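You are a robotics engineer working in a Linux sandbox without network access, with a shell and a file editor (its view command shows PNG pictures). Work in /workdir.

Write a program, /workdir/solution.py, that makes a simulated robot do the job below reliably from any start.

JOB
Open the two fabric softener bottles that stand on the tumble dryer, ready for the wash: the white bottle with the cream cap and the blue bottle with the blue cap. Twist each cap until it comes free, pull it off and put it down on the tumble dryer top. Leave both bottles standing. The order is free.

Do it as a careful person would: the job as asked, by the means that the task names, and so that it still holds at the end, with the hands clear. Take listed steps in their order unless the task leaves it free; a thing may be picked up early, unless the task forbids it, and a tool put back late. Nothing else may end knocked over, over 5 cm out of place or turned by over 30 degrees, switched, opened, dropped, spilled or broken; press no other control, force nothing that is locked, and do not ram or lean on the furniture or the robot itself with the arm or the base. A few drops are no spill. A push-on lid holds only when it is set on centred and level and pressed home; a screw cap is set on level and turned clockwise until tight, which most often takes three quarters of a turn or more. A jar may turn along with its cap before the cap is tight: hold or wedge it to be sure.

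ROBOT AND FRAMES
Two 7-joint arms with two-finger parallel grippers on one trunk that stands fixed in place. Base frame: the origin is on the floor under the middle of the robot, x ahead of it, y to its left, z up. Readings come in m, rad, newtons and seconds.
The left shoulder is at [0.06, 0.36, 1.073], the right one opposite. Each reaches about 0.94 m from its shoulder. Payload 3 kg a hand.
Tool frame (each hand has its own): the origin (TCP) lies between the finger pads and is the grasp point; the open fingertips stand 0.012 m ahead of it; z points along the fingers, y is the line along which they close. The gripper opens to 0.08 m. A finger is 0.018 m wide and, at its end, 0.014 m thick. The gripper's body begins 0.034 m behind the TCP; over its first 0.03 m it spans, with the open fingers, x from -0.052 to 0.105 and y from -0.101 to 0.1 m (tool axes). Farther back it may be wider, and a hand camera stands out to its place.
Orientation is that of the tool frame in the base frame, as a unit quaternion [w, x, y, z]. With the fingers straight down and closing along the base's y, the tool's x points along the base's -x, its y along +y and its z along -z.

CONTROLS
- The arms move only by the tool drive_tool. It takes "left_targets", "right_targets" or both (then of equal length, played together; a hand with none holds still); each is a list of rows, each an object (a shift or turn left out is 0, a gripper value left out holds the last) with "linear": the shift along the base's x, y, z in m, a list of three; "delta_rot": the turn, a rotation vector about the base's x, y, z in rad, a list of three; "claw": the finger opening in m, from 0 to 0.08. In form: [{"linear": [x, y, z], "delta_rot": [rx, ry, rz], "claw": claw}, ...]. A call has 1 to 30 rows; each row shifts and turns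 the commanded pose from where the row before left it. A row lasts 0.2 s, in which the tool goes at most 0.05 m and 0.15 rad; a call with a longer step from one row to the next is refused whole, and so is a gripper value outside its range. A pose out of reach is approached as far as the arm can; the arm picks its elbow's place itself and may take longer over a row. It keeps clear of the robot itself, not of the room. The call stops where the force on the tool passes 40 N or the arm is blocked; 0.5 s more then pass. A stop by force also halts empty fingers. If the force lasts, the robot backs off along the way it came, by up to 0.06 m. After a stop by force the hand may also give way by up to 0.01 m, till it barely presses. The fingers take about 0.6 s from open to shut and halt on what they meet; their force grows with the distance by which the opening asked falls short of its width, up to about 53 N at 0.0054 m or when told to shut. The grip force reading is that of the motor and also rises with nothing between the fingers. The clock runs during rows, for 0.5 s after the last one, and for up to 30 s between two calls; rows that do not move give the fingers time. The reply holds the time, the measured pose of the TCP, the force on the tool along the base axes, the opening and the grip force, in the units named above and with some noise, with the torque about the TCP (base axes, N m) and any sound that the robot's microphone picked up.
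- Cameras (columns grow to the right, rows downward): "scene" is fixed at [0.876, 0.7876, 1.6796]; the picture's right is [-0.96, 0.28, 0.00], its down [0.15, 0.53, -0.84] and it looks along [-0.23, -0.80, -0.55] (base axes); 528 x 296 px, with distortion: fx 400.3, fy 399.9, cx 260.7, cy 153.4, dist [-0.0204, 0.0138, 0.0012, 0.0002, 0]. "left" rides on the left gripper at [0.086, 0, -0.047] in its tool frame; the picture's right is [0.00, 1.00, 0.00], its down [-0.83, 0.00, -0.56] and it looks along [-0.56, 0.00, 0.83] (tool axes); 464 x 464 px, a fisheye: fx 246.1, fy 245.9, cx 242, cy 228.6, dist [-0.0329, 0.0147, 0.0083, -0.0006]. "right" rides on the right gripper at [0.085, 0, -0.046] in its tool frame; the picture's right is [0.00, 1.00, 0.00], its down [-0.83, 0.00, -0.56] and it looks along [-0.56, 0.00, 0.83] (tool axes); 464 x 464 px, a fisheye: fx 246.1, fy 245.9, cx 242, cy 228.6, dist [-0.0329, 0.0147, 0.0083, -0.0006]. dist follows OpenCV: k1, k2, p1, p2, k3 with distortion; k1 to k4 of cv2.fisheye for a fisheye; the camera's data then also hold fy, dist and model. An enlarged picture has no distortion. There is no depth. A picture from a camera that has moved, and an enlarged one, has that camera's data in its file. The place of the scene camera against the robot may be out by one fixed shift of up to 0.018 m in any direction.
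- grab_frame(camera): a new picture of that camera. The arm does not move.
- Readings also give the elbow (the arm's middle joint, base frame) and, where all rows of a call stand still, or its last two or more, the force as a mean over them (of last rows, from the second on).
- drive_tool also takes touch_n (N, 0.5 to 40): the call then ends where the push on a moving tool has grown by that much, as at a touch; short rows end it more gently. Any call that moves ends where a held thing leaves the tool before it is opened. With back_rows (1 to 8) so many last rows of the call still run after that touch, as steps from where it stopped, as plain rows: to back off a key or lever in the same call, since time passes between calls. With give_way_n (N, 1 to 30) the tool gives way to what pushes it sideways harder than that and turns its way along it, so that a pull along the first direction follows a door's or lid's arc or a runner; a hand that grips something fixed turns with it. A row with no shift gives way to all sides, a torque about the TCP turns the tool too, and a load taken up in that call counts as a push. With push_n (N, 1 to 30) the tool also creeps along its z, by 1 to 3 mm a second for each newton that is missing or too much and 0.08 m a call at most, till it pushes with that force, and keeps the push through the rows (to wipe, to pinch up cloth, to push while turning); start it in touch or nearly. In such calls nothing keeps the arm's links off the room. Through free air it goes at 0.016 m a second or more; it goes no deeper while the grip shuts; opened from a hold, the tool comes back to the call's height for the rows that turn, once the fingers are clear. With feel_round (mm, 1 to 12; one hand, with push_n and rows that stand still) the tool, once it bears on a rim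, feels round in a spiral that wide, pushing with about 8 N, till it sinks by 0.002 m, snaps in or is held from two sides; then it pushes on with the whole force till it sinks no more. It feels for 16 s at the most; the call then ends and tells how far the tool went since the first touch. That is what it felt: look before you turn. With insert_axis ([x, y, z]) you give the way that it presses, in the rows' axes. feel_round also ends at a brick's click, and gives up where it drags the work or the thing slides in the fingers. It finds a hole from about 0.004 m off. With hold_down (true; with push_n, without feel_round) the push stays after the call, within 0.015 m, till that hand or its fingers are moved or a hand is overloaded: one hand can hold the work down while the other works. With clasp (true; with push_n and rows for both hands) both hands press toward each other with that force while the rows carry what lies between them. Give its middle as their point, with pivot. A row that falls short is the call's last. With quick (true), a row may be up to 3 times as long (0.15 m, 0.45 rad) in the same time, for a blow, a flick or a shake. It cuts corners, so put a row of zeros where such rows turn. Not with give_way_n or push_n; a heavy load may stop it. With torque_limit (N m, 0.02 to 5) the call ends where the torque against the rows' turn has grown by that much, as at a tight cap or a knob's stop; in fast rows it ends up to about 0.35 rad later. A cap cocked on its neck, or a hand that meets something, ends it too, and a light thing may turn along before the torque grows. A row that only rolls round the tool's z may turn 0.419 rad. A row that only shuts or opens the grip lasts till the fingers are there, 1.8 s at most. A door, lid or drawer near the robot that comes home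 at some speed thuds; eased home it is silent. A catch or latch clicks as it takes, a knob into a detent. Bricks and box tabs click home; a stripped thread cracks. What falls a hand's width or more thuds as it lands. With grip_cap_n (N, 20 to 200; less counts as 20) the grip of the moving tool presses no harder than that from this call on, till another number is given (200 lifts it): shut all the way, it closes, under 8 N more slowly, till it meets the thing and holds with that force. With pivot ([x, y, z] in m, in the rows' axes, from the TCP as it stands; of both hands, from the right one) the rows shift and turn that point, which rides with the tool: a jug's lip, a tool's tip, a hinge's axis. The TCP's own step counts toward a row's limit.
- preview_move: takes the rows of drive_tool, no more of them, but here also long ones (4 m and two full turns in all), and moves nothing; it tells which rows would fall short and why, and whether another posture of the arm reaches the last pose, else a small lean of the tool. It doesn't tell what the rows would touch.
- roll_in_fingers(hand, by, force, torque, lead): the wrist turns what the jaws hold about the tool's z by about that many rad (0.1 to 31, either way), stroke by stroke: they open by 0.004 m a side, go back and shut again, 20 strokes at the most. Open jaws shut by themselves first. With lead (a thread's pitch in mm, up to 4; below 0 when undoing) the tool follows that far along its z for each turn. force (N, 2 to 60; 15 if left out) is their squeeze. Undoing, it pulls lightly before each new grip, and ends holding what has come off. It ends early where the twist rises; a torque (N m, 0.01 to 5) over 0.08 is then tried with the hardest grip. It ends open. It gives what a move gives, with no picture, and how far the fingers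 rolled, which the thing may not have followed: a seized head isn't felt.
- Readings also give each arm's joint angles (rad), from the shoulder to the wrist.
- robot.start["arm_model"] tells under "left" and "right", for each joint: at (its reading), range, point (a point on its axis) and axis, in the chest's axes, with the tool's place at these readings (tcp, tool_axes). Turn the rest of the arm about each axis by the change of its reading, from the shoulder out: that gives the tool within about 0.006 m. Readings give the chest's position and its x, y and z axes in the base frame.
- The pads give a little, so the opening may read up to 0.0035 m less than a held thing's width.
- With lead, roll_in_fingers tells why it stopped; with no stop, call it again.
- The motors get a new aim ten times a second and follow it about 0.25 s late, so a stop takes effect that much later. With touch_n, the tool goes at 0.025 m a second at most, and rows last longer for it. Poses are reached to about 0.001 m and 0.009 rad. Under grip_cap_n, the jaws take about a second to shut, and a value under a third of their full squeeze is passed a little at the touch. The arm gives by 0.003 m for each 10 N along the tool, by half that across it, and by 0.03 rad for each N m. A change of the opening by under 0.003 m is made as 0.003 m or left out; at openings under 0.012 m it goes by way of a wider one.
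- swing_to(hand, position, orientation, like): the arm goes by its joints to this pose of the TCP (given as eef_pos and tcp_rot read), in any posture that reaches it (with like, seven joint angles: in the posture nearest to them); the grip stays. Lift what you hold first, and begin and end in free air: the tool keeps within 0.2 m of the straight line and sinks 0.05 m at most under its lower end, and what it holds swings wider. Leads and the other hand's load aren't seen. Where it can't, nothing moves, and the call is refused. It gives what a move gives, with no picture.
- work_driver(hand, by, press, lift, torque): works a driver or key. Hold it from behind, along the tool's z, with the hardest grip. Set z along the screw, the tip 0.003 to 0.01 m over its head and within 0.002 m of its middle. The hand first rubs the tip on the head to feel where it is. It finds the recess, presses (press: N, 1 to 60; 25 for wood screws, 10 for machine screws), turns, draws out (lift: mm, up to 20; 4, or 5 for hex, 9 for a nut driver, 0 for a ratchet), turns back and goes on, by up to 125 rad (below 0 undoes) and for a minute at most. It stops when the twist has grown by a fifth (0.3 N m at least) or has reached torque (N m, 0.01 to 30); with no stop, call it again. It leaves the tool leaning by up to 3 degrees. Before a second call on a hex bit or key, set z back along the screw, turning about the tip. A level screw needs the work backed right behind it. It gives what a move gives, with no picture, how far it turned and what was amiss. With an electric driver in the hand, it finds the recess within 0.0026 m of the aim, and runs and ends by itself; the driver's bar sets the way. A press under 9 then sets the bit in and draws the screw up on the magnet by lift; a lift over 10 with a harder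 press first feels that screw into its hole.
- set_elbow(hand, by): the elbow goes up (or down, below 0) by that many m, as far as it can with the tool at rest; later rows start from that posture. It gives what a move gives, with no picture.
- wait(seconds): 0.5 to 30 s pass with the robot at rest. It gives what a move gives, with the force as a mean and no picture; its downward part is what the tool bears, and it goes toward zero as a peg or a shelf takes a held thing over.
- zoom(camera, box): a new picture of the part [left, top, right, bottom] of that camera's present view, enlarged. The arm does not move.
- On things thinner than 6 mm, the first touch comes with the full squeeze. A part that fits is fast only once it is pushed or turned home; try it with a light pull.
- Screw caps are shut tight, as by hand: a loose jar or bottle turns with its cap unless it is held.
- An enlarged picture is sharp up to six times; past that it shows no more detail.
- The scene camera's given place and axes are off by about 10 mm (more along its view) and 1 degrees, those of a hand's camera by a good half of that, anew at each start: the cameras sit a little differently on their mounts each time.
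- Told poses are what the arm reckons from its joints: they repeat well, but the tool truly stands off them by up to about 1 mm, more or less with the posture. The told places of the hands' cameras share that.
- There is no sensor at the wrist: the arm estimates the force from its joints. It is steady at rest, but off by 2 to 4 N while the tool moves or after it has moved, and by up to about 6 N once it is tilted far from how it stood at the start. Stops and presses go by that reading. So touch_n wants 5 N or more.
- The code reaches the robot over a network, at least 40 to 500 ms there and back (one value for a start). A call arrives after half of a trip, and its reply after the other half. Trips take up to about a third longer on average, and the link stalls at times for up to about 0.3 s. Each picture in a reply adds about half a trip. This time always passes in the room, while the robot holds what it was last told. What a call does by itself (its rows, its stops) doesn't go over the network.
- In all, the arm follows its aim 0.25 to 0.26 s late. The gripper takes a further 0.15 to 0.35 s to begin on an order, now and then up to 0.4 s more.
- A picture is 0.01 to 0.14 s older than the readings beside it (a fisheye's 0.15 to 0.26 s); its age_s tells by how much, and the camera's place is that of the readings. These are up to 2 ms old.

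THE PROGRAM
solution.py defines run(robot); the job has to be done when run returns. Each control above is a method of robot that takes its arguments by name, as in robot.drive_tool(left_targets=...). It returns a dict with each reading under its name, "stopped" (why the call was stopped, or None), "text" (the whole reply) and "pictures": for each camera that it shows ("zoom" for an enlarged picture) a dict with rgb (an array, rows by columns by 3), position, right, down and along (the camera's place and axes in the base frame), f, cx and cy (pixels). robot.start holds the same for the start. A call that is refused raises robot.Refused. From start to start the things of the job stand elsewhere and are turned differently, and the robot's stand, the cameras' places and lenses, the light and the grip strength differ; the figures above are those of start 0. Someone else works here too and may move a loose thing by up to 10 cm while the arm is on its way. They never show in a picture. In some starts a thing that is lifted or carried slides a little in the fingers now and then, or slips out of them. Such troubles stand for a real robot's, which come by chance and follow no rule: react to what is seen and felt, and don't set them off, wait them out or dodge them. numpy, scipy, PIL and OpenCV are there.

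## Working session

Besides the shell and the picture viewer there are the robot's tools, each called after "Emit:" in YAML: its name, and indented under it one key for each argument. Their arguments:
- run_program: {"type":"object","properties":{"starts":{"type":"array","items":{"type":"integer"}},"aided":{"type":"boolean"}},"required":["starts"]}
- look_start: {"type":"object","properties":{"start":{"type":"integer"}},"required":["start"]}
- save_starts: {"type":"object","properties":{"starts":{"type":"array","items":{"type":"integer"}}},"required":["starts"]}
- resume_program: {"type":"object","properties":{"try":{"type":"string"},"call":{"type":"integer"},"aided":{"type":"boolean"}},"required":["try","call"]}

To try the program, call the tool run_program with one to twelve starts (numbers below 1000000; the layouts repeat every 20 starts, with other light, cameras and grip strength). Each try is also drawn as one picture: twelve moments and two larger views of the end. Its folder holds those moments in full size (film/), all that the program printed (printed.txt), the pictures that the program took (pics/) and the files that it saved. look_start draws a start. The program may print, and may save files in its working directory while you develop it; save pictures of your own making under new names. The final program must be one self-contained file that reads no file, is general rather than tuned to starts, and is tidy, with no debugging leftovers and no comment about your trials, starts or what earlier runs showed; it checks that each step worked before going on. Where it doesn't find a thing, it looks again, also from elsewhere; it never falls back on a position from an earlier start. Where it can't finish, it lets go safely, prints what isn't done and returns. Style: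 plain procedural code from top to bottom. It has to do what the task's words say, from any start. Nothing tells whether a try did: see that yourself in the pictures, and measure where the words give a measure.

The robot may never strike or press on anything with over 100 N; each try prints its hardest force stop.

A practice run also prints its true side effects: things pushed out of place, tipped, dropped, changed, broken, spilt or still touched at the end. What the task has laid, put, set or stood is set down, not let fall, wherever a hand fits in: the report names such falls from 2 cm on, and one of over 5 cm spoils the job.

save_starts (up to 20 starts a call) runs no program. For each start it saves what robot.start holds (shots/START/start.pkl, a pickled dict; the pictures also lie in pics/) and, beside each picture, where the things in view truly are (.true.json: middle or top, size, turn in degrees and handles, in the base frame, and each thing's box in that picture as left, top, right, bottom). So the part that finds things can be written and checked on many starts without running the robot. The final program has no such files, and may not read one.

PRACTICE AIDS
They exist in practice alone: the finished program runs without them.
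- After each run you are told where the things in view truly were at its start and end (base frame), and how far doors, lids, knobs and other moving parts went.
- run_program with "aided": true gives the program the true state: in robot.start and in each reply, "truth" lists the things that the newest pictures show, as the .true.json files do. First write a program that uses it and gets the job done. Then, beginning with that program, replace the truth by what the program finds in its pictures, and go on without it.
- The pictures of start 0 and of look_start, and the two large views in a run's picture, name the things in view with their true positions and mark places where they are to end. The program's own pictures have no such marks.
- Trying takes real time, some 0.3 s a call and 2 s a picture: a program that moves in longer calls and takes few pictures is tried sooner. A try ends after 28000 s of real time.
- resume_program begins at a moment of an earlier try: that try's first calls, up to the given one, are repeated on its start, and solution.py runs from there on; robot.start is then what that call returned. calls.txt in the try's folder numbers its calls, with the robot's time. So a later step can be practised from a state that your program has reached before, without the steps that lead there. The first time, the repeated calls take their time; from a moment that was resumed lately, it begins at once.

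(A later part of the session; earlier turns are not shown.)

```bash
cd /workdir && ls && wc -l src/*.py solution.py && cat src/e_job.py
```

```text
__pycache__
body.py
data.py
dev.py
devlib.py
kin.py
lay.py
m_left.png
m_right.png
m_scene.png
mk.sh
o1.txt
o2.txt
p1.py
p10.py
p2.py
p3.py
p4.py
p5.py
p6.pkl
p6.py
p7.py
p8.py
p9.py
pics
runs
sh_log.py
shots
solution.py
src
src_v0
src_v1
start0
summ.py
t.png
t1.py
t2.py
t3.py
t4.py
t5.py
t6.py
t7.py
truecam.pkl
vis.py
worlds.pkl
   193 src/a_geom.py
   378 src/b_plan.py
   138 src/c_move.py
   323 src/d_see.py
   292 src/e_job.py
    73 src/z_dev.py
  1397 solution.py
  2794 total


# ---------------------------------------------------------------- the job

def cap_middle(world, bottle):
    return np.r_[bottle["pose"][:2], world["height"] + GRIP_HEIGHT]


def check_grip(world, hand, slack=0.006):
    if abs(opening(world, hand) - 2 * CAP_RADIUS) > slack:
        raise Trouble(f"the {hand} jaws do not hold the cap")


def take_cap(world, bottle, grip, turn=12):
    """Grip the cap, looking on the way whether the bottle is still there; gives the pose and the unloaded force."""
    hand, axes = grip["hand"], tool_axes(grip["heading"], grip["pitch"])
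    travel(world, hand, grip["track"][0])
    look_at(world, hand, bottle, turn=turn)
    world["engaged"][hand] = CAP_APPROACH
    move_to(world, hand, cap_middle(world, bottle) - CAP_APPROACH[0] * axes[:, 2], axes, step=0.02)
    look_at(world, hand, bottle, turn=turn)
    bottle["handled"] = True
    move_to(world, hand, cap_middle(world, bottle), axes, within=0.0015, touch_n=10)
    start, force = tool_pose(world, hand), upward_force(world, hand)
    set_jaws(world, hand, 0.0)
    check_grip(world, hand)
    return start, force


def regrip(world, hand, start):
    """Open the jaws, go back round the cap and shut them again."""
    if set_jaws(world, hand, OPEN) < OPEN - 0.01:
        raise Trouble(f"the {hand} jaws did not open")
    move_to(world, hand, *start, step=0.01, within=0.0015)
    set_jaws(world, hand, 0.0)
    check_grip(world, hand)


def twist(world, hand, angle, pace):
    """Turn the hand anticlockwise about the vertical; gives how far it went."""
    heading = tool_heading(world, hand)
    if drive(world, hand, rows_for(rotation=angle * UP, turn_step=pace)):
        raise Trouble(f"the twist was stopped: {world['now']['stopped']}")
    return wrap(tool_heading(world, hand) - heading)


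def carry(world, bottle, route, grip):
    """Take a bottle along a route just clear of the top; if it slides in the jaws, stand it down at once."""
    hand = grip["hand"]
    take_cap(world, bottle, grip)
    standing, heading = upward_force(world, hand), tool_heading(world, hand)
    stops = in_steps(np.vstack([np.r_[tool_pose(world, hand)[0][:2], bottle["pose"][2]], route[1:]]), 0.2, 90 * DEG)
    drive(world, hand, rows_for(CARRY_LIFT * UP, step=0.004))
    hanging = upward_force(world, hand)
    for shift in np.diff(stops, axis=0):
        if upward_force(world, hand) > min(hanging + 6, standing - 3) or drive(
                world, hand, rows_for(shift * [1, 1, 0], shift[2] * UP, step=0.008, turn_step=0.08), touch_n=6):
            break
    if upward_force(world, hand) < hanging + 6:
        lower_to_touch(world, hand, CARRY_LIFT + 0.001)
    bottle["pose"] = np.r_[tool_pose(world, hand)[0][:2], bottle["pose"][2] + wrap(tool_heading(world, hand) - heading)]
    back_out(world, hand, CAP_APPROACH)
    look_at(world, hand, bottle)


def bring(world, bottle, goal, margin):
    """Carry a bottle to a pose, in as many goes as it takes."""
    for _ in range(8):
        miss = bottle["pose"] - goal
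        if np.hypot(*miss[:2]) < 0.008 and abs(miss[2]) < 7 * DEG:
            return
        route = route_to(world, explore(world, bottle, bottle["pose"]), goal)
        legs = route is not None and (plan_carry(world, bottle, route, margin)
                                      or plan_carry(world, bottle, route, margin / 2))
        if not legs:
            raise Trouble(f"no way to carry the {bottle['name']} bottle")
        retire(world, OTHER[legs[0][1]["hand"]])
        carry(world, bottle, *legs[0])
    raise Trouble(f"the {bottle['name']} bottle did not get to its place")


def hold_body(world, bottle, hold):
    """Take the bottle by its waist, across its narrow side."""
    hand = hold["hand"]
    travel(world, hand, hold["track"][0])
    look_at(world, hand, bottle)
    heading = hold["heading"] + np.clip(wrap(bottle["pose"][2] - hold["heading"], np.pi), -3 * DEG, 3 * DEG)
    positions, axes = (v[0] for v in hold_paths(world, np.array([[*bottle["pose"][:2], heading]])))
    world["engaged"][hand] = HOLD_APPROACH
    move_to(world, hand, positions[3], axes[3], step=0.02)
    look_at(world, hand, dict(bottle), reach=0.004, turn=0, clear=FAINT)
    bottle["handled"] = True
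    move_to(world, hand, positions[4], axes[4], within=0.0015, touch_n=12)
    if not 0.052 < set_jaws(world, hand, 0.0) < 0.070:
        raise Trouble(f"the {hand} jaws missed the {bottle['name']} bottle's waist")
    bottle["pose"] = bottle["pose"] + [0, 0, wrap(heading - bottle["pose"][2], np.pi)]


def held_torque(world, holder, bottle):
    """The torque about the bottle's axis that the holding hand feels."""
    lever = cap_middle(world, bottle) - tool_pose(world, holder)[0]
    return world["now"][holder + "_ft_torque"][2] - np.cross(lever, world["now"][holder + "_force"])[2]


def loosen(world, bottle, hold, margin):
    """With one hand on the body, turn the cap with the other till only a last bit of its thread holds."""
    holder, hand = hold["hand"], OTHER[hold["hand"]]
    holds = [h for h in body_holds(world, bottle, bottle["pose"][None], margin / 2) if h["hand"] == holder]
    retire(world, hand)
    hold_body(world, bottle, holds[0] if holds else hold)
    grips = twist_grips(world, bottle, bottle["pose"], holder, joints(world, holder), margin / 2)
    if not grips:
        raise Trouble(f"no room to turn the {bottle['name']} bottle's cap")
    start = take_cap(world, bottle, grips[0], turn=0)[0]
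    slack = held_torque(world, holder, bottle)
    for _ in range(12):
        turned = twist(world, hand, min(grips[0]["turn"], LOOSE_TURN - bottle["turned"]),
                       0.14 if bottle["turned"] else 0.06)
        if held_torque(world, holder, bottle) - slack < EASY_TORQUE:
            bottle["turned"] += turned
        if bottle["turned"] > LOOSE_TURN - 12 * DEG:
            break
        regrip(world, hand, start)
    else:
        raise Trouble(f"the {bottle['name']} bottle's cap stays tight")
    bottle["loose"] = True
    back_out(world, hand, CAP_APPROACH)
    retire(world, hand)
    back_out(world, holder, HOLD_APPROACH)
    look_at(world, holder, bottle)
    retire(world, holder)


def run_off(world, bottle, grip):
    """Unscrew a loose cap stroke by stroke, trying after each whether it lifts off without the bottle."""
    hand = grip["hand"]
    start, empty = take_cap(world, bottle, grip)
    for _ in range(int(720 * DEG / grip["turn"])):
        drive(world, hand, rows_for(-PRESS * UP, step=0.003))
        bottle["turned"] += twist(world, hand, grip["turn"], 0.14)
        for lift in TEST_LIFTS:
            drive(world, hand, rows_for(lift * UP, step=0.004) + [{}])
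            if upward_force(world, hand) < empty - FELT_WEIGHT:
                break
        else:
            return
        lower_to_touch(world, hand, tool_pose(world, hand)[0][2] - start[0][2] + 0.001)
        regrip(world, hand, start)
    raise Trouble(f"the {bottle['name']} bottle's cap does not come free")


def set_cap_down(world, bottle, grip, margin):
    """Lift the cap that the jaws hold, and stand it on a free part of the top."""
    hand = grip["hand"]
    world["engaged"][hand] = STRAIGHT_UP
    position, axes = tool_pose(world, hand)
    position[2] = world["height"] + CAP_CARRY_HEIGHT
    move_to(world, hand, position, axes, step=0.01, within=0.004)
    check_grip(world, hand, slack=0.017)
    bottle.update(capped=False, cap_at=None)
    spot = plan_cap_place(world, hand, grip["pitch"], joints(world, hand), margin / 2) or grip["place"]
    heading = tool_heading(world, hand)
    for share in (0.5, 1.0):
        axes = tool_axes(heading + share * spot["swing"], grip["pitch"] + share * spot["tilt"])
        move_to(world, hand, position + share * np.r_[spot["place"] - position[:2], 0], axes, within=0.004)
    down = np.r_[spot["place"], world["height"] + GRIP_HEIGHT - CAP_FOOT]
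    move_to(world, hand, down + 0.02 * UP, axes)
    touched = lower_to_touch(world, hand, 0.035)
    check_grip(world, hand, slack=0.017)
    if not touched:
        raise Trouble(f"the {bottle['name']} bottle's cap did not touch the top")
    bottle.update(cap_at=down, cap_down=True)
    back_out(world, hand, STRAIGHT_UP)


def loosen_one(world, bottle, margin):
    """Find a place where both hands can get at the bottle, clearing the other one away if need be."""
    station = plan_station(world, bottle, margin)
    for other in world["bottles"]:
        if other is not bottle and other["capped"] and (station is None or station["cost"] > FAIR_COST):
            cleared = plan_parking(world, bottle, other, margin)
            if cleared and (station is None or cleared["cost"] + 0.3 < station["cost"]):
                bring(world, other, cleared["parking"], margin)
                station = cleared
    if station is None:
        raise Trouble(f"no place to hold the {bottle['name']} bottle")
    bring(world, bottle, station["hold"]["pose"], margin)
    loosen(world, bottle, station["hold"], margin)
    stand_home(world, bottle, margin)


def stand_home(world, bottle, margin):
    """Stand a bottle back where it was found."""
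    if not is_home(bottle):
        end = plan_end_pose(world, bottle, margin)
        bring(world, bottle, end["pose"] if end else bottle["home"] - [0, 0, DRIFT], margin)


def open_one(world, bottle, margin):
    """Take the loosened cap off a bottle that stands at home, and set it down."""
    grip = plan_finish(world, bottle, bottle["pose"], margin)
    if grip is None or grip["cost"] > FAIR_COST:
        end = plan_end_pose(world, bottle, margin)
        if end and (grip is None or end["cost"] + 0.4 < grip["cost"]):
            bring(world, bottle, end["pose"], margin)
            grip = plan_finish(world, bottle, bottle["pose"], margin / 2)
    if grip is None:
        raise Trouble(f"no room to unscrew the {bottle['name']} bottle's cap")
    retire(world, OTHER[grip["hand"]])
    run_off(world, bottle, grip)
    set_cap_down(world, bottle, grip, margin)


def fetch_cap(world, bottle, margin):
    """Pick up a cap that has slipped out and lies on something else, and set it down on the bare top."""
    grip = plan_fetch(world, bottle, margin / 2)
    if grip is None:
        raise Trouble(f"the {bottle['name']} bottle's cap lies out of reach")
    hand, axes = grip["hand"], tool_axes(grip["heading"], grip["pitch"])
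    retire(world, OTHER[hand])
    travel(world, hand, grip["track"][0])
    world["engaged"][hand] = STRAIGHT_UP
    move_to(world, hand, bottle["cap_at"] + 0.09 * UP, axes)
    seen, contrast = find_cap(world, [view_from(world, hand)], bottle, [bottle["cap_at"][2] - world["height"]])
    if contrast < CAP_CONTRAST or np.linalg.norm(seen - bottle["cap_at"]) > 0.025:
        raise Trouble(f"the {bottle['name']} bottle's cap is not where it was")
    move_to(world, hand, bottle["cap_at"] + 0.035 * UP, axes)
    lower_to_touch(world, hand, 0.032)
    set_jaws(world, hand, 0.0)
    check_grip(world, hand, slack=0.017)
    set_cap_down(world, bottle, grip, margin)


def let_go(world):
    """Set down what the hands hold, free them and draw them back."""
    for hand, approach in sorted(world["engaged"].items(), key=lambda item: item[1] is HOLD_APPROACH):
        if approach is not HOLD_APPROACH and 0.025 < opening(world, hand) < 0.07:
            lower_to_touch(world, hand, max(tool_pose(world, hand)[0][2] - world["height"] - 0.01, 0.002))
        back_out(world, hand, approach)
        retire(world, hand)
    for hand in HANDS:
        retire(world, hand)


def next_step(world):
    """The next thing to do and its bottle: both caps are loosened first, as an open bottle is not carried."""
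    bottles = sorted((b for b in world["bottles"] if b["setbacks"] < 5), key=lambda b: (b["setbacks"] // 3, -b["home"][0]))
    steps = ([(loosen_one, b) for b in bottles if not b["loose"]]
             + [(stand_home, b) for b in bottles if b["capped"] and not is_home(b)]
             + [(open_one, b) for b in bottles if b["capped"]]
             + [(fetch_cap, b) for b in bottles if b["cap_at"] is not None and not b["cap_down"]])
    return steps[0] if steps else (None, None)


def undone(world):
    """What is left of the job, by the last survey and the steps since."""
    found = {bottle["name"]: bottle for bottle in world["bottles"]}
    return [f"the {name} bottle was not found" if name not in found
            else f"the {name} bottle is not open" if found[name]["capped"]
            else f"the {name} bottle's cap is not seen on the dryer's top"
            for name in NAMES if name not in found or not found[name]["cap_down"]]


def run(robot):
    world = {"robot": robot, "now": robot.start, "arms": read_arms(robot.start), "mounts": {}, "engaged": {},
             "height": TOP_HEIGHT, "front": 0.6, "right": -TOP_WIDTH / 2, "clutter": np.zeros((0, 3)), "bottles": []}
    idle, trouble = 0, None
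    for attempt in range(12):
        bottle, idle = None, idle + 1
        try:
            let_go(world)
            survey(world, SURVEY_SHIFTS[attempt % len(SURVEY_SHIFTS)])
            if not undone(world):
                print("Both bottles stand open, and their caps lie on the dryer.")
                return
            step, bottle = next_step(world)
            while step:
                idle = 0
                step(world, bottle, 0.01 if bottle["setbacks"] < 2 else 0.005)
                step, bottle = next_step(world)
        except (Trouble, robot.Refused) as setback:
            print("Setback:", setback)
            trouble = setback
            if bottle:
                bottle["setbacks"] += 1
        if idle >= len(SURVEY_SHIFTS):
            break
    try:
        let_go(world)
    except (Trouble, robot.Refused) as setback:
        print("The hands could not be drawn back:", setback)
    print("Not done:", "; ".join(undone(world)) or f"the result could not be confirmed: {trouble}")
```

```bash
cd /workdir && cat src/a_geom.py src/c_move.py src/z_dev.py
```

```text
"""Open the two fabric softener bottles on the tumble dryer.

A tight cap needs both hands, and the jaws span a bottle only across its narrow side. So each bottle is
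carried by its cap, just clear of the top, to a place where one hand can hold the body while the other
loosens the cap. It is then stood back where it was, and the cap is run off and set down on the dryer.
"""
import cv2
import numpy as np
from scipy import ndimage
from scipy.optimize import least_squares
from scipy.sparse import csr_matrix
from scipy.sparse.csgraph import dijkstra
from scipy.spatial import cKDTree
from scipy.spatial.transform import Rotation

NAMES = ("blue", "white")
HANDS = ("left", "right")
OTHER = {"left": "right", "right": "left"}
INWARD = {"left": -1.0, "right": 1.0}
UP = np.array([0.0, 0.0, 1.0])
DEG = np.pi / 180

# The bottle: height, half width, half thickness and squareness of its sections (m, from its foot).
PROFILE = np.array([
    [0.000, 0.0500, 0.0280, 2.6], [0.006, 0.0560, 0.0325, 2.6], [0.056, 0.0562, 0.0325, 2.6],
    [0.078, 0.0513, 0.0305, 2.6], [0.096, 0.0495, 0.0298, 2.6], [0.114, 0.0520, 0.0310, 2.6],
    [0.138, 0.0558, 0.0330, 2.6], [0.168, 0.0553, 0.0324, 2.6], [0.180, 0.0512, 0.0312, 2.5],
    [0.198, 0.0378, 0.0276, 2.3], [0.216, 0.0265, 0.0243, 2.1], [0.222, 0.0226, 0.0224, 2.0],
    [0.235, 0.0220, 0.0220, 2.0]])
CAP_RADIUS, CAP_FOOT, CAP_TOP = 0.0246, 0.230, 0.266
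THREAD_PITCH = 0.004
GRIP_HEIGHT = 0.250
HOLD_HEIGHT = 0.122
HOLD_OFFSET = 0.028
TRAVEL_HEIGHT = 0.350
CAP_CARRY_HEIGHT = 0.300
CAP_APPROACH, HOLD_APPROACH, STRAIGHT_UP = (0.055, 0.140), (0.065, 0.065), (0.0, 0.0)
CARRY_LIFT, PRESS, TEST_LIFTS = 0.010, 0.005, (0.013, 0.008, 0.012)
OPEN = 0.08
LOOSE_TURN = 228 * DEG
EASY_TORQUE, FELT_WEIGHT = 0.5, 5.5
HOME_SHIFT, HOME_TURN, END_SHIFT, DRIFT = 0.036, 14 * DEG, 0.026, 5 * DEG

# The dryer's top, its controls in front, and the wall shelf over its rear part (m, from its front edge).
TOP_HEIGHT, TOP_DEPTH, TOP_WIDTH, PANEL_DEPTH = 0.85, 0.55, 0.58, 0.04
RIM = 0.01
SPOUT_HEIGHT, SPOUT_REACH = 0.16, 0.095
SHELF_SETBACK, SHELF_HEIGHT = 0.335, 0.465

PITCHES = (28, 34, 40, 47, 55, 65, 77, 90)
STROKES, LOOSENING_STROKES = (80, 58, 38, 24), (115, 77, 57, 33)
HOLD_POSTURES = np.array([[-0.9, 0.8, 1.0, 1.8, 2.5, 0.7, -0.5], [0.0, 0.5, 0.0, 1.8, 2.3, 0.9, 0.3],
                          [0.0, 0.5, 0.0, 1.8, -2.5, 0.9, -0.3]])
REST_POSTURE = np.array([0.0, -0.45, 0.0, 1.9, 0.0, 1.0, -3.0])
REST_POSE = (0.46, 0.44, 1.33, 0, 57)
SURVEY_POSES = ((0.50, 0.22, 1.33, 15, 40), (0.60, 0.08, 1.30, 15, 52))
SURVEY_SHIFTS = ((0, 0, 0, 0, 0), (0.02, 0.08, 0.03, 8, 3), (0.02, -0.06, -0.02, -8, -3))
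SWING_WEIGHTS = np.array([1.0, 1.0, 1.0, 1.0, 0.7, 0.7, 0.45])
ARM_GAP = 0.015
CELL = 0.005
FAIR_COST = 1.6

# The middles of the open pads in the tool frame, and how far a camera may sit off its told place (m, rad).
PAD_MIDDLES = np.array([[-0.0012, -0.046, 0.0024], [-0.0012, 0.046, 0.0024]])
MOUNT_PLAY = np.array([0.0035, 0.0035, 0.008, 0.007, 0.007, 0.007])
# From red, green and blue to brightness, yellowness and redness.
COLOUR_AXES = np.array([[1 / 3, 0.5, 1], [1 / 3, 0.5, -1], [1 / 3, -1, 0]])
CLEAR, FAINT, MOVED = 1.05, 0.6, 0.016
CAP_LEVELS, CAP_CONTRAST = (0.02, 0.035, 0.05, 0.065, 0.08), 0.07

# Balls that cover the hand and its camera: x, y, z in the tool frame, and radius.
HAND_BALLS = np.array(
    [[0, s * 0.048, 0.0, 0.013] for s in (-1, 1)] + [[0, s * 0.058, -0.022, 0.014] for s in (-1, 1)]
    + [[0, y, -0.056, 0.025] for y in np.linspace(-0.08, 0.08, 7)]
    + [[0, y, -0.092, 0.033] for y in np.linspace(-0.072, 0.072, 5)]
    + [[0.095, 0, -0.060, 0.027], [0.06, 0, -0.086, 0.018], [-0.036, 0, -0.078, 0.025]]
    + [[0, s * 0.055, -0.128, 0.033] for s in (-1, 1)]
    + [[0, 0, -0.140, 0.050], [0, 0, -0.185, 0.052], [0, 0, -0.240, 0.052]])
ARM_RADII = np.array([0.056, 0.056, 0.054, 0.054, 0.035, 0.035, 0.045, 0.058, 0.060, 0.062, 0.075])
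BALL_RADII = np.r_[HAND_BALLS[:, 3], ARM_RADII]


class Trouble(Exception):
    """A step did not work out."""


# ---------------------------------------------------------------- geometry

def wrap(angle, period=2 * np.pi):
    return (angle + period / 2) % period - period / 2


def spin(angle):
    """Rotation matrices about the vertical."""
    return Rotation.from_rotvec(np.multiply.outer(angle, UP)).as_matrix()


def tool_axes(heading, pitch):
    """Tool orientations that point along a heading, pitched down, jaws level and camera on top."""
    heading, pitch = np.broadcast_arrays(heading, pitch)
    z = np.stack([np.cos(heading) * np.cos(pitch), np.sin(heading) * np.cos(pitch), -np.sin(pitch)], -1)
    y = np.stack([np.sin(heading), -np.cos(heading), np.zeros(heading.shape)], -1)
    return np.stack([np.cross(y, z), y, z], -1)


def bottle_surface(capped=True, step=0.006, around=40):
    """Rings of points on a bottle that stands at the origin with its long axis along x."""
    heights = np.arange(0, PROFILE[-1, 0] + 1e-6, step)
    a, b, n = (np.interp(heights, PROFILE[:, 0], PROFILE[:, k]) for k in (1, 2, 3))
    if capped:
        cap = np.linspace(CAP_FOOT, CAP_TOP, 7)
        body = heights < CAP_FOOT
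        heights = np.r_[heights[body], cap, CAP_TOP]
        a, b = (np.r_[v[body], np.full(7, CAP_RADIUS), CAP_RADIUS / 2] for v in (a, b))
        n = np.r_[n[body], np.full(8, 2.0)]
    t = np.arange(around) * 2 * np.pi / around
    r = (np.abs(np.cos(t)) ** n[:, None] + np.abs(np.sin(t)) ** n[:, None]) ** (-1 / n[:, None])
    return np.stack([a[:, None] * r * np.cos(t), b[:, None] * r * np.sin(t), heights[:, None] + 0 * t], -1)


def cap_surface(middle):
    """Points on a loose cap."""
    return bottle_surface()[-8:].reshape(-1, 3) + middle - (CAP_FOOT + CAP_TOP) / 2 * UP


def placed(points, pose, height):
    """Points of a thing that stands at pose (x, y, yaw) on a top of that height."""
    return points @ spin(pose[2]).T + [pose[0], pose[1], height]


# ---------------------------------------------------------------- arms

def read_arms(start):
    chest, axes = np.array(start["chest position"]), np.array(start["chest axes"]).T
    arms = {}
    for hand in HANDS:
        model = start["arm_model"][hand]
        axis = np.array(model["axis"]) @ axes.T
        arms[hand] = {
            "at": np.array(model["at"]), "range": np.array(model["range"]),
            "point": np.array(model["point"]) @ axes.T + chest,
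            "axis": axis / np.linalg.norm(axis, axis=1, keepdims=True),
            "tcp": axes @ model["tcp"] + chest,
            "tool": Rotation.from_matrix(axes @ np.array(model["tool_axes"]).T).as_matrix(),
            "inward": INWARD[hand]}
    return arms


def forward(arm, q):
    """Tool positions and orientations, joint points and joint axes for rows of joint angles."""
    turn, shift = np.tile(np.eye(3), (len(q), 1, 1)), np.zeros((len(q), 3))
    points, axes = [], []
    for point, axis, angle in zip(arm["point"], arm["axis"], (q - arm["at"]).T):
        points.append(turn @ point + shift)
        axes.append(turn @ axis)
        k = np.cross(np.eye(3), axis)
        turn = turn @ (np.eye(3) + np.sin(angle)[:, None, None] * k + (1 - np.cos(angle))[:, None, None] * (k @ k))
        shift = points[-1] - turn @ point
    return turn @ arm["tcp"] + shift, turn @ arm["tool"], np.stack(points, 1), np.stack(axes, 1)


def inverse(arm, position, axes, q, rounds):
    """Joint angles near q for rows of tool poses, and whether each is reached with room to spare."""
    low, high = arm["range"][:, 0] + 0.06, arm["range"][:, 1] - 0.06
    low[3] = 0.64
    for k in range(rounds + 1):
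        p, r, points, joint_axes = forward(arm, q)
        error = np.c_[position - p, 0.25 * Rotation.from_matrix(axes @ r.transpose(0, 2, 1)).as_rotvec()]
        beyond = np.clip(q, low, high) - q
        reached = (np.linalg.norm(error, axis=1) < 0.001) & (np.abs(beyond).max(1) < 0.03)
        if k == rounds or reached.all():
            return q, reached
        jac = np.concatenate([np.cross(joint_axes, p[:, None] - points), 0.25 * joint_axes], 2)
        damping = 2e-4 + 0.05 * (beyond != 0) + 0.1 * (error ** 2).sum(1, keepdims=True)
        step = np.linalg.solve(jac @ jac.transpose(0, 2, 1) + damping[:, :, None] * np.eye(7),
                               jac @ error[:, :, None] + (damping * beyond)[:, :, None])[:, :, 0]
        q = q + step / np.maximum(1, np.abs(step).max(1, keepdims=True) / 0.4)


def hand_balls(position, axes):
    return position[..., None, :] + HAND_BALLS[:, :3] @ np.swapaxes(axes, -1, -2)


def arm_balls(arm, q):
    """Centres of the balls that cover hand, wrist and forearm."""
    position, axes, points, joint_axes = forward(arm, q)
    wrist, elbow = points[:, 4], points[:, 3]
    back, side = -arm["inward"] * joint_axes[:, 4], arm["inward"] * joint_axes[:, 5]
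    centres = [wrist, (wrist + position - 0.21 * axes[:, :, 2]) / 2, wrist + 0.04 * side, wrist + 0.078 * side,
               wrist + 0.085 * side + 0.07 * back, wrist + 0.08 * side + 0.12 * back,
               wrist + 0.05 * side + 0.17 * back, wrist + 0.22 * back, wrist + 0.28 * back,
               wrist + 0.34 * back, elbow]
    return np.concatenate([hand_balls(position, axes), np.stack(centres, 1)], 1)


# ---------------------------------------------------------------- moving

def command(world, control, **arguments):
    world["now"] = getattr(world["robot"], control)(**arguments)
    return world["now"]


def joints(world, hand):
    return np.array(world["now"][hand + "_joint angles"])


def tool_pose(world, hand):
    w, x, y, z = world["now"][hand + "_tcp_rot"]
    return np.array(world["now"][hand + "_eef_pos"]), Rotation.from_quat([x, y, z, w]).as_matrix()


def tool_heading(world, hand):
    axes = tool_pose(world, hand)[1]
    return np.arctan2(axes[0, 1], -axes[1, 1])


def opening(world, hand):
    return world["now"][hand + "_grip_width"]


def upward_force(world, hand):
    return world["now"][hand + "_force"][2]


def rows_for(shift=(0, 0, 0), rotation=(0, 0, 0), step=0.025, turn_step=0.1):
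    """Rows that make a shift and a turn evenly."""
    count = max(int(np.ceil(max(np.linalg.norm(shift) / step, np.linalg.norm(rotation) / turn_step))), 1)
    return [{"linear": (np.array(shift) / count).tolist(), "delta_rot": (np.array(rotation) / count).tolist()}] * count


def drive(world, hand, rows, **options):
    """Play rows; gives the reason if they were stopped."""
    for k in range(0, len(rows), 30):
        stopped = command(world, "drive_tool", **{hand + "_targets": rows[k:k + 30]}, **options)["stopped"]
        if stopped:
            return stopped
    return None


def move_to(world, hand, position, axes, step=0.025, within=0.002, **options):
    """Go straight to a pose through free air, and check that the hand got there."""
    for attempt in range(4):
        here, here_axes = tool_pose(world, hand)
        rotation = Rotation.from_matrix(axes @ here_axes.T).as_rotvec()
        leeway = 3 if attempt > 1 else 1
        if np.linalg.norm(position - here) < within * leeway and np.linalg.norm(rotation) < 12 * within * leeway:
            return
        if attempt < 3 and drive(world, hand, rows_for(position - here, rotation, step), **options):
            raise Trouble(f"the {hand} hand was stopped: {world['now']['stopped']}")
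    raise Trouble(f"the {hand} hand did not reach its aim")


def set_jaws(world, hand, width):
    drive(world, hand, [{"claw": width}])
    if width and abs(opening(world, hand) - width) > 0.006:
        drive(world, hand, [{"claw": width}] * 4)
    return opening(world, hand)


def posture_for(world, hand, position, axes, like):
    q, reached = inverse(world["arms"][hand], position[None], axes[None], like[None], 40)
    return q[0] if reached[0] else None


def drawn_back(world, hand, q, distance):
    """Posture q with the hand nearer to the shoulder and a little higher."""
    position, axes = (v[0] for v in forward(world["arms"][hand], q[None])[:2])
    aim = bearing(world, hand, position)
    return posture_for(world, hand, position + distance * np.array([-np.cos(aim), -np.sin(aim), 0.35]), axes, q)


def station_posture(world, hand, x, y, z, slew, pitch):
    """A posture with the hand out on its own side, turned inward and pitched down (degrees)."""
    position, axes = np.array([x, -INWARD[hand] * y, z]), tool_axes(INWARD[hand] * slew * DEG, pitch * DEG)
    return inverse(world["arms"][hand], position[None], axes[None], REST_POSTURE[None], 40)[0][0]


def swing(world, hand, q):
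    """Go by the joints to a posture not far off; if the robot finds no such way, go straight."""
    position, axes = (v[0] for v in forward(world["arms"][hand], q[None])[:2])
    quaternion = np.roll(Rotation.from_matrix(axes).as_quat(), 1)
    try:
        stopped = command(world, "swing_to", hand=hand, position=position.tolist(),
                          orientation=quaternion.tolist(), like=q.tolist())["stopped"]
    except world["robot"].Refused:
        return move_to(world, hand, position, axes, within=0.01)
    if stopped:
        raise Trouble(f"the {hand} arm was stopped: {stopped}")


def travel(world, hand, goal):
    """Swing the arm to a posture, by a way that keeps clear of things, furniture and the other arm."""
    arm, tree, start = world["arms"][hand], things(world), joints(world, hand)
    if np.abs(goal - start).max() < 0.03:
        return
    other_arm = arm_balls(world["arms"][OTHER[hand]], joints(world, OTHER[hand])[None])[0]
    outs, ins = ([None] + [drawn_back(world, hand, q, d) for d in (0.1, 0.2)] for q in (start, goal))
    rest, ways = station_posture(world, hand, *REST_POSE), []
    for vias in [(a, b, c) for a in outs for b in (None, rest) for c in ins]:
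        way = [start] + [q for q in vias if q is not None] + [goal]
        track = np.vstack([np.linspace(a, b, 25) for a, b in zip(way, way[1:])])
        gaps = room_for(world, tree, arm_balls(arm, track), BALL_RADII, other_arm)
        squeeze = max(min(0.035, gaps[0], gaps[-1]) - gaps.min(), 0)
        if squeeze < 0.004 or gaps.min() > 0.012:
            ways.append((np.abs(np.diff(way, axis=0)).max(1).sum() + 0.3 * len(way) + 150 * squeeze, way))
    if not ways:
        raise Trouble(f"no clear way for the {hand} arm")
    way = min(ways, key=lambda found: found[0])[1]
    for a, b in zip(way, way[1:]):
        for q in np.linspace(a, b, int(np.abs((b - a) * SWING_WEIGHTS).max()) + 2)[1:]:
            swing(world, hand, q)


def retire(world, hand):
    travel(world, hand, station_posture(world, hand, *REST_POSE))


def lower_to_touch(world, hand, most):
    """Go down gently till what the hand holds bears on something; tells whether it did."""
    return drive(world, hand, rows_for(-most * UP, step=0.002 if most < 0.04 else 0.005), touch_n=7) is not None


def back_out(world, hand, approach):
    """Open the jaws and leave a grip the way the hand came."""
    if set_jaws(world, hand, OPEN) < OPEN - 0.01:
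        raise Trouble(f"the {hand} jaws did not open")
    position, axes = tool_pose(world, hand)
    over, near = way_in(world, position, axes, *approach)
    move_to(world, hand, near, axes, step=0.015, within=0.004)
    move_to(world, hand, over, axes, within=0.006)
    world["engaged"].pop(hand, None)


import pickle, time
np.set_printoptions(precision=3, suppress=True, linewidth=250)
DEV = {"looks": [], "log": []}


def log(tag, hand, *more):
    n = DEV["world"]["now"]
    DEV["log"].append(" ".join(str(x) for x in (n["time_s"], tag, hand, n[hand + "_eef_pos"], "F", n[hand + "_force"], "T", n[hand + "_ft_torque"], "w", n[hand + "_grip_width"], "q", np.round(n[hand + "_joint angles"], 2).tolist(), *more)))


_command, _run, _fit, _picture_from, _find_cap, _find_top = command, run, fit_bottle, picture_from, find_cap, find_top


def command(world, control, **a):
    DEV["world"] = world
    try:
        r = _command(world, control, **a)
    except Exception as e:
        DEV["log"].append("REFUSED %s %s %s" % (control, a if control == "swing_to" else "", e))
        raise
    hand = a.get("hand") or ("left" if "left_targets" in a else "right")
    extra = {k: v for k, v in r.items() if not k.startswith(("left", "right", "chest", "time", "text", "pict", "truth", "stopped", "stops so"))}
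    if control == "swing_to":
        log("  swing", hand, "dq %.2f" % np.abs(np.array(a["like"]) - r[hand + "_joint angles"]).max(), r["stopped"] or "", extra or "")
    else:
        log("  drive%d" % len(a[hand + "_targets"]), hand, r["stopped"] or "", extra or "")
    return r


def picture_from(world, hand):
    r = world["robot"].grab_frame(camera=hand)
    DEV["looks"].append({"camera": hand, "pic": r["pictures"][hand], "truth": r.get("truth"), "now": {k: v for k, v in world["now"].items() if k not in ("pictures", "truth", "text")},
                         "world": {k: pickle.loads(pickle.dumps(v)) for k, v in world.items() if k not in ("robot", "now", "arms")}})
    return r["pictures"][hand]


def fit_bottle(world, views, bottle, others, reach, yaws):
    pose, q = _fit(world, views, bottle, others, reach, yaws)
    if len(yaws) != 15:
        DEV["log"].append("%s FIT #%d n%d %s %s capped %d off %s q %.2f" % (world["now"]["time_s"], len(DEV["looks"]) - 1, len(views), bottle["name"], pose, bottle["capped"], ((pose - bottle["pose"]) * [1e3, 1e3, 57.3]).round(1), q))
    return pose, q


def find_cap(world, views, bottle, heights):
    r = _find_cap(world, views, bottle, heights)
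    DEV["log"].append("%s CAP %s %s %.2f expected %s" % (world["now"]["time_s"], bottle["name"], *r, bottle["cap_at"]))
    return r


def traced(f):
    def g(world, *a, **k):
        DEV["log"].append("%s STEP %s %s" % (world["now"]["time_s"], f.__name__, [x["name"] for x in a if isinstance(x, dict) and "name" in x]))
        try:
            return f(world, *a, **k)
        except Trouble as t:
            DEV["log"].append("%s TROUBLE %s %s" % (world["now"]["time_s"], f.__name__, t))
            raise
    return g


for _n in "survey loosen_one stand_home open_one fetch_cap carry loosen run_off set_cap_down let_go".split():
    globals()[_n] = traced(globals()[_n])


def run(robot):
    try:
        _run(robot)
    finally:
        open("log.txt", "w").write("\n".join(DEV["log"]))
        pickle.dump({"looks": DEV["looks"], "start": dict(robot.start)}, open("looks.pkl", "wb"))
        print("cpu", round(time.process_time()), [int(np.degrees(b["turned"])) for b in DEV["world"]["bottles"]])
```

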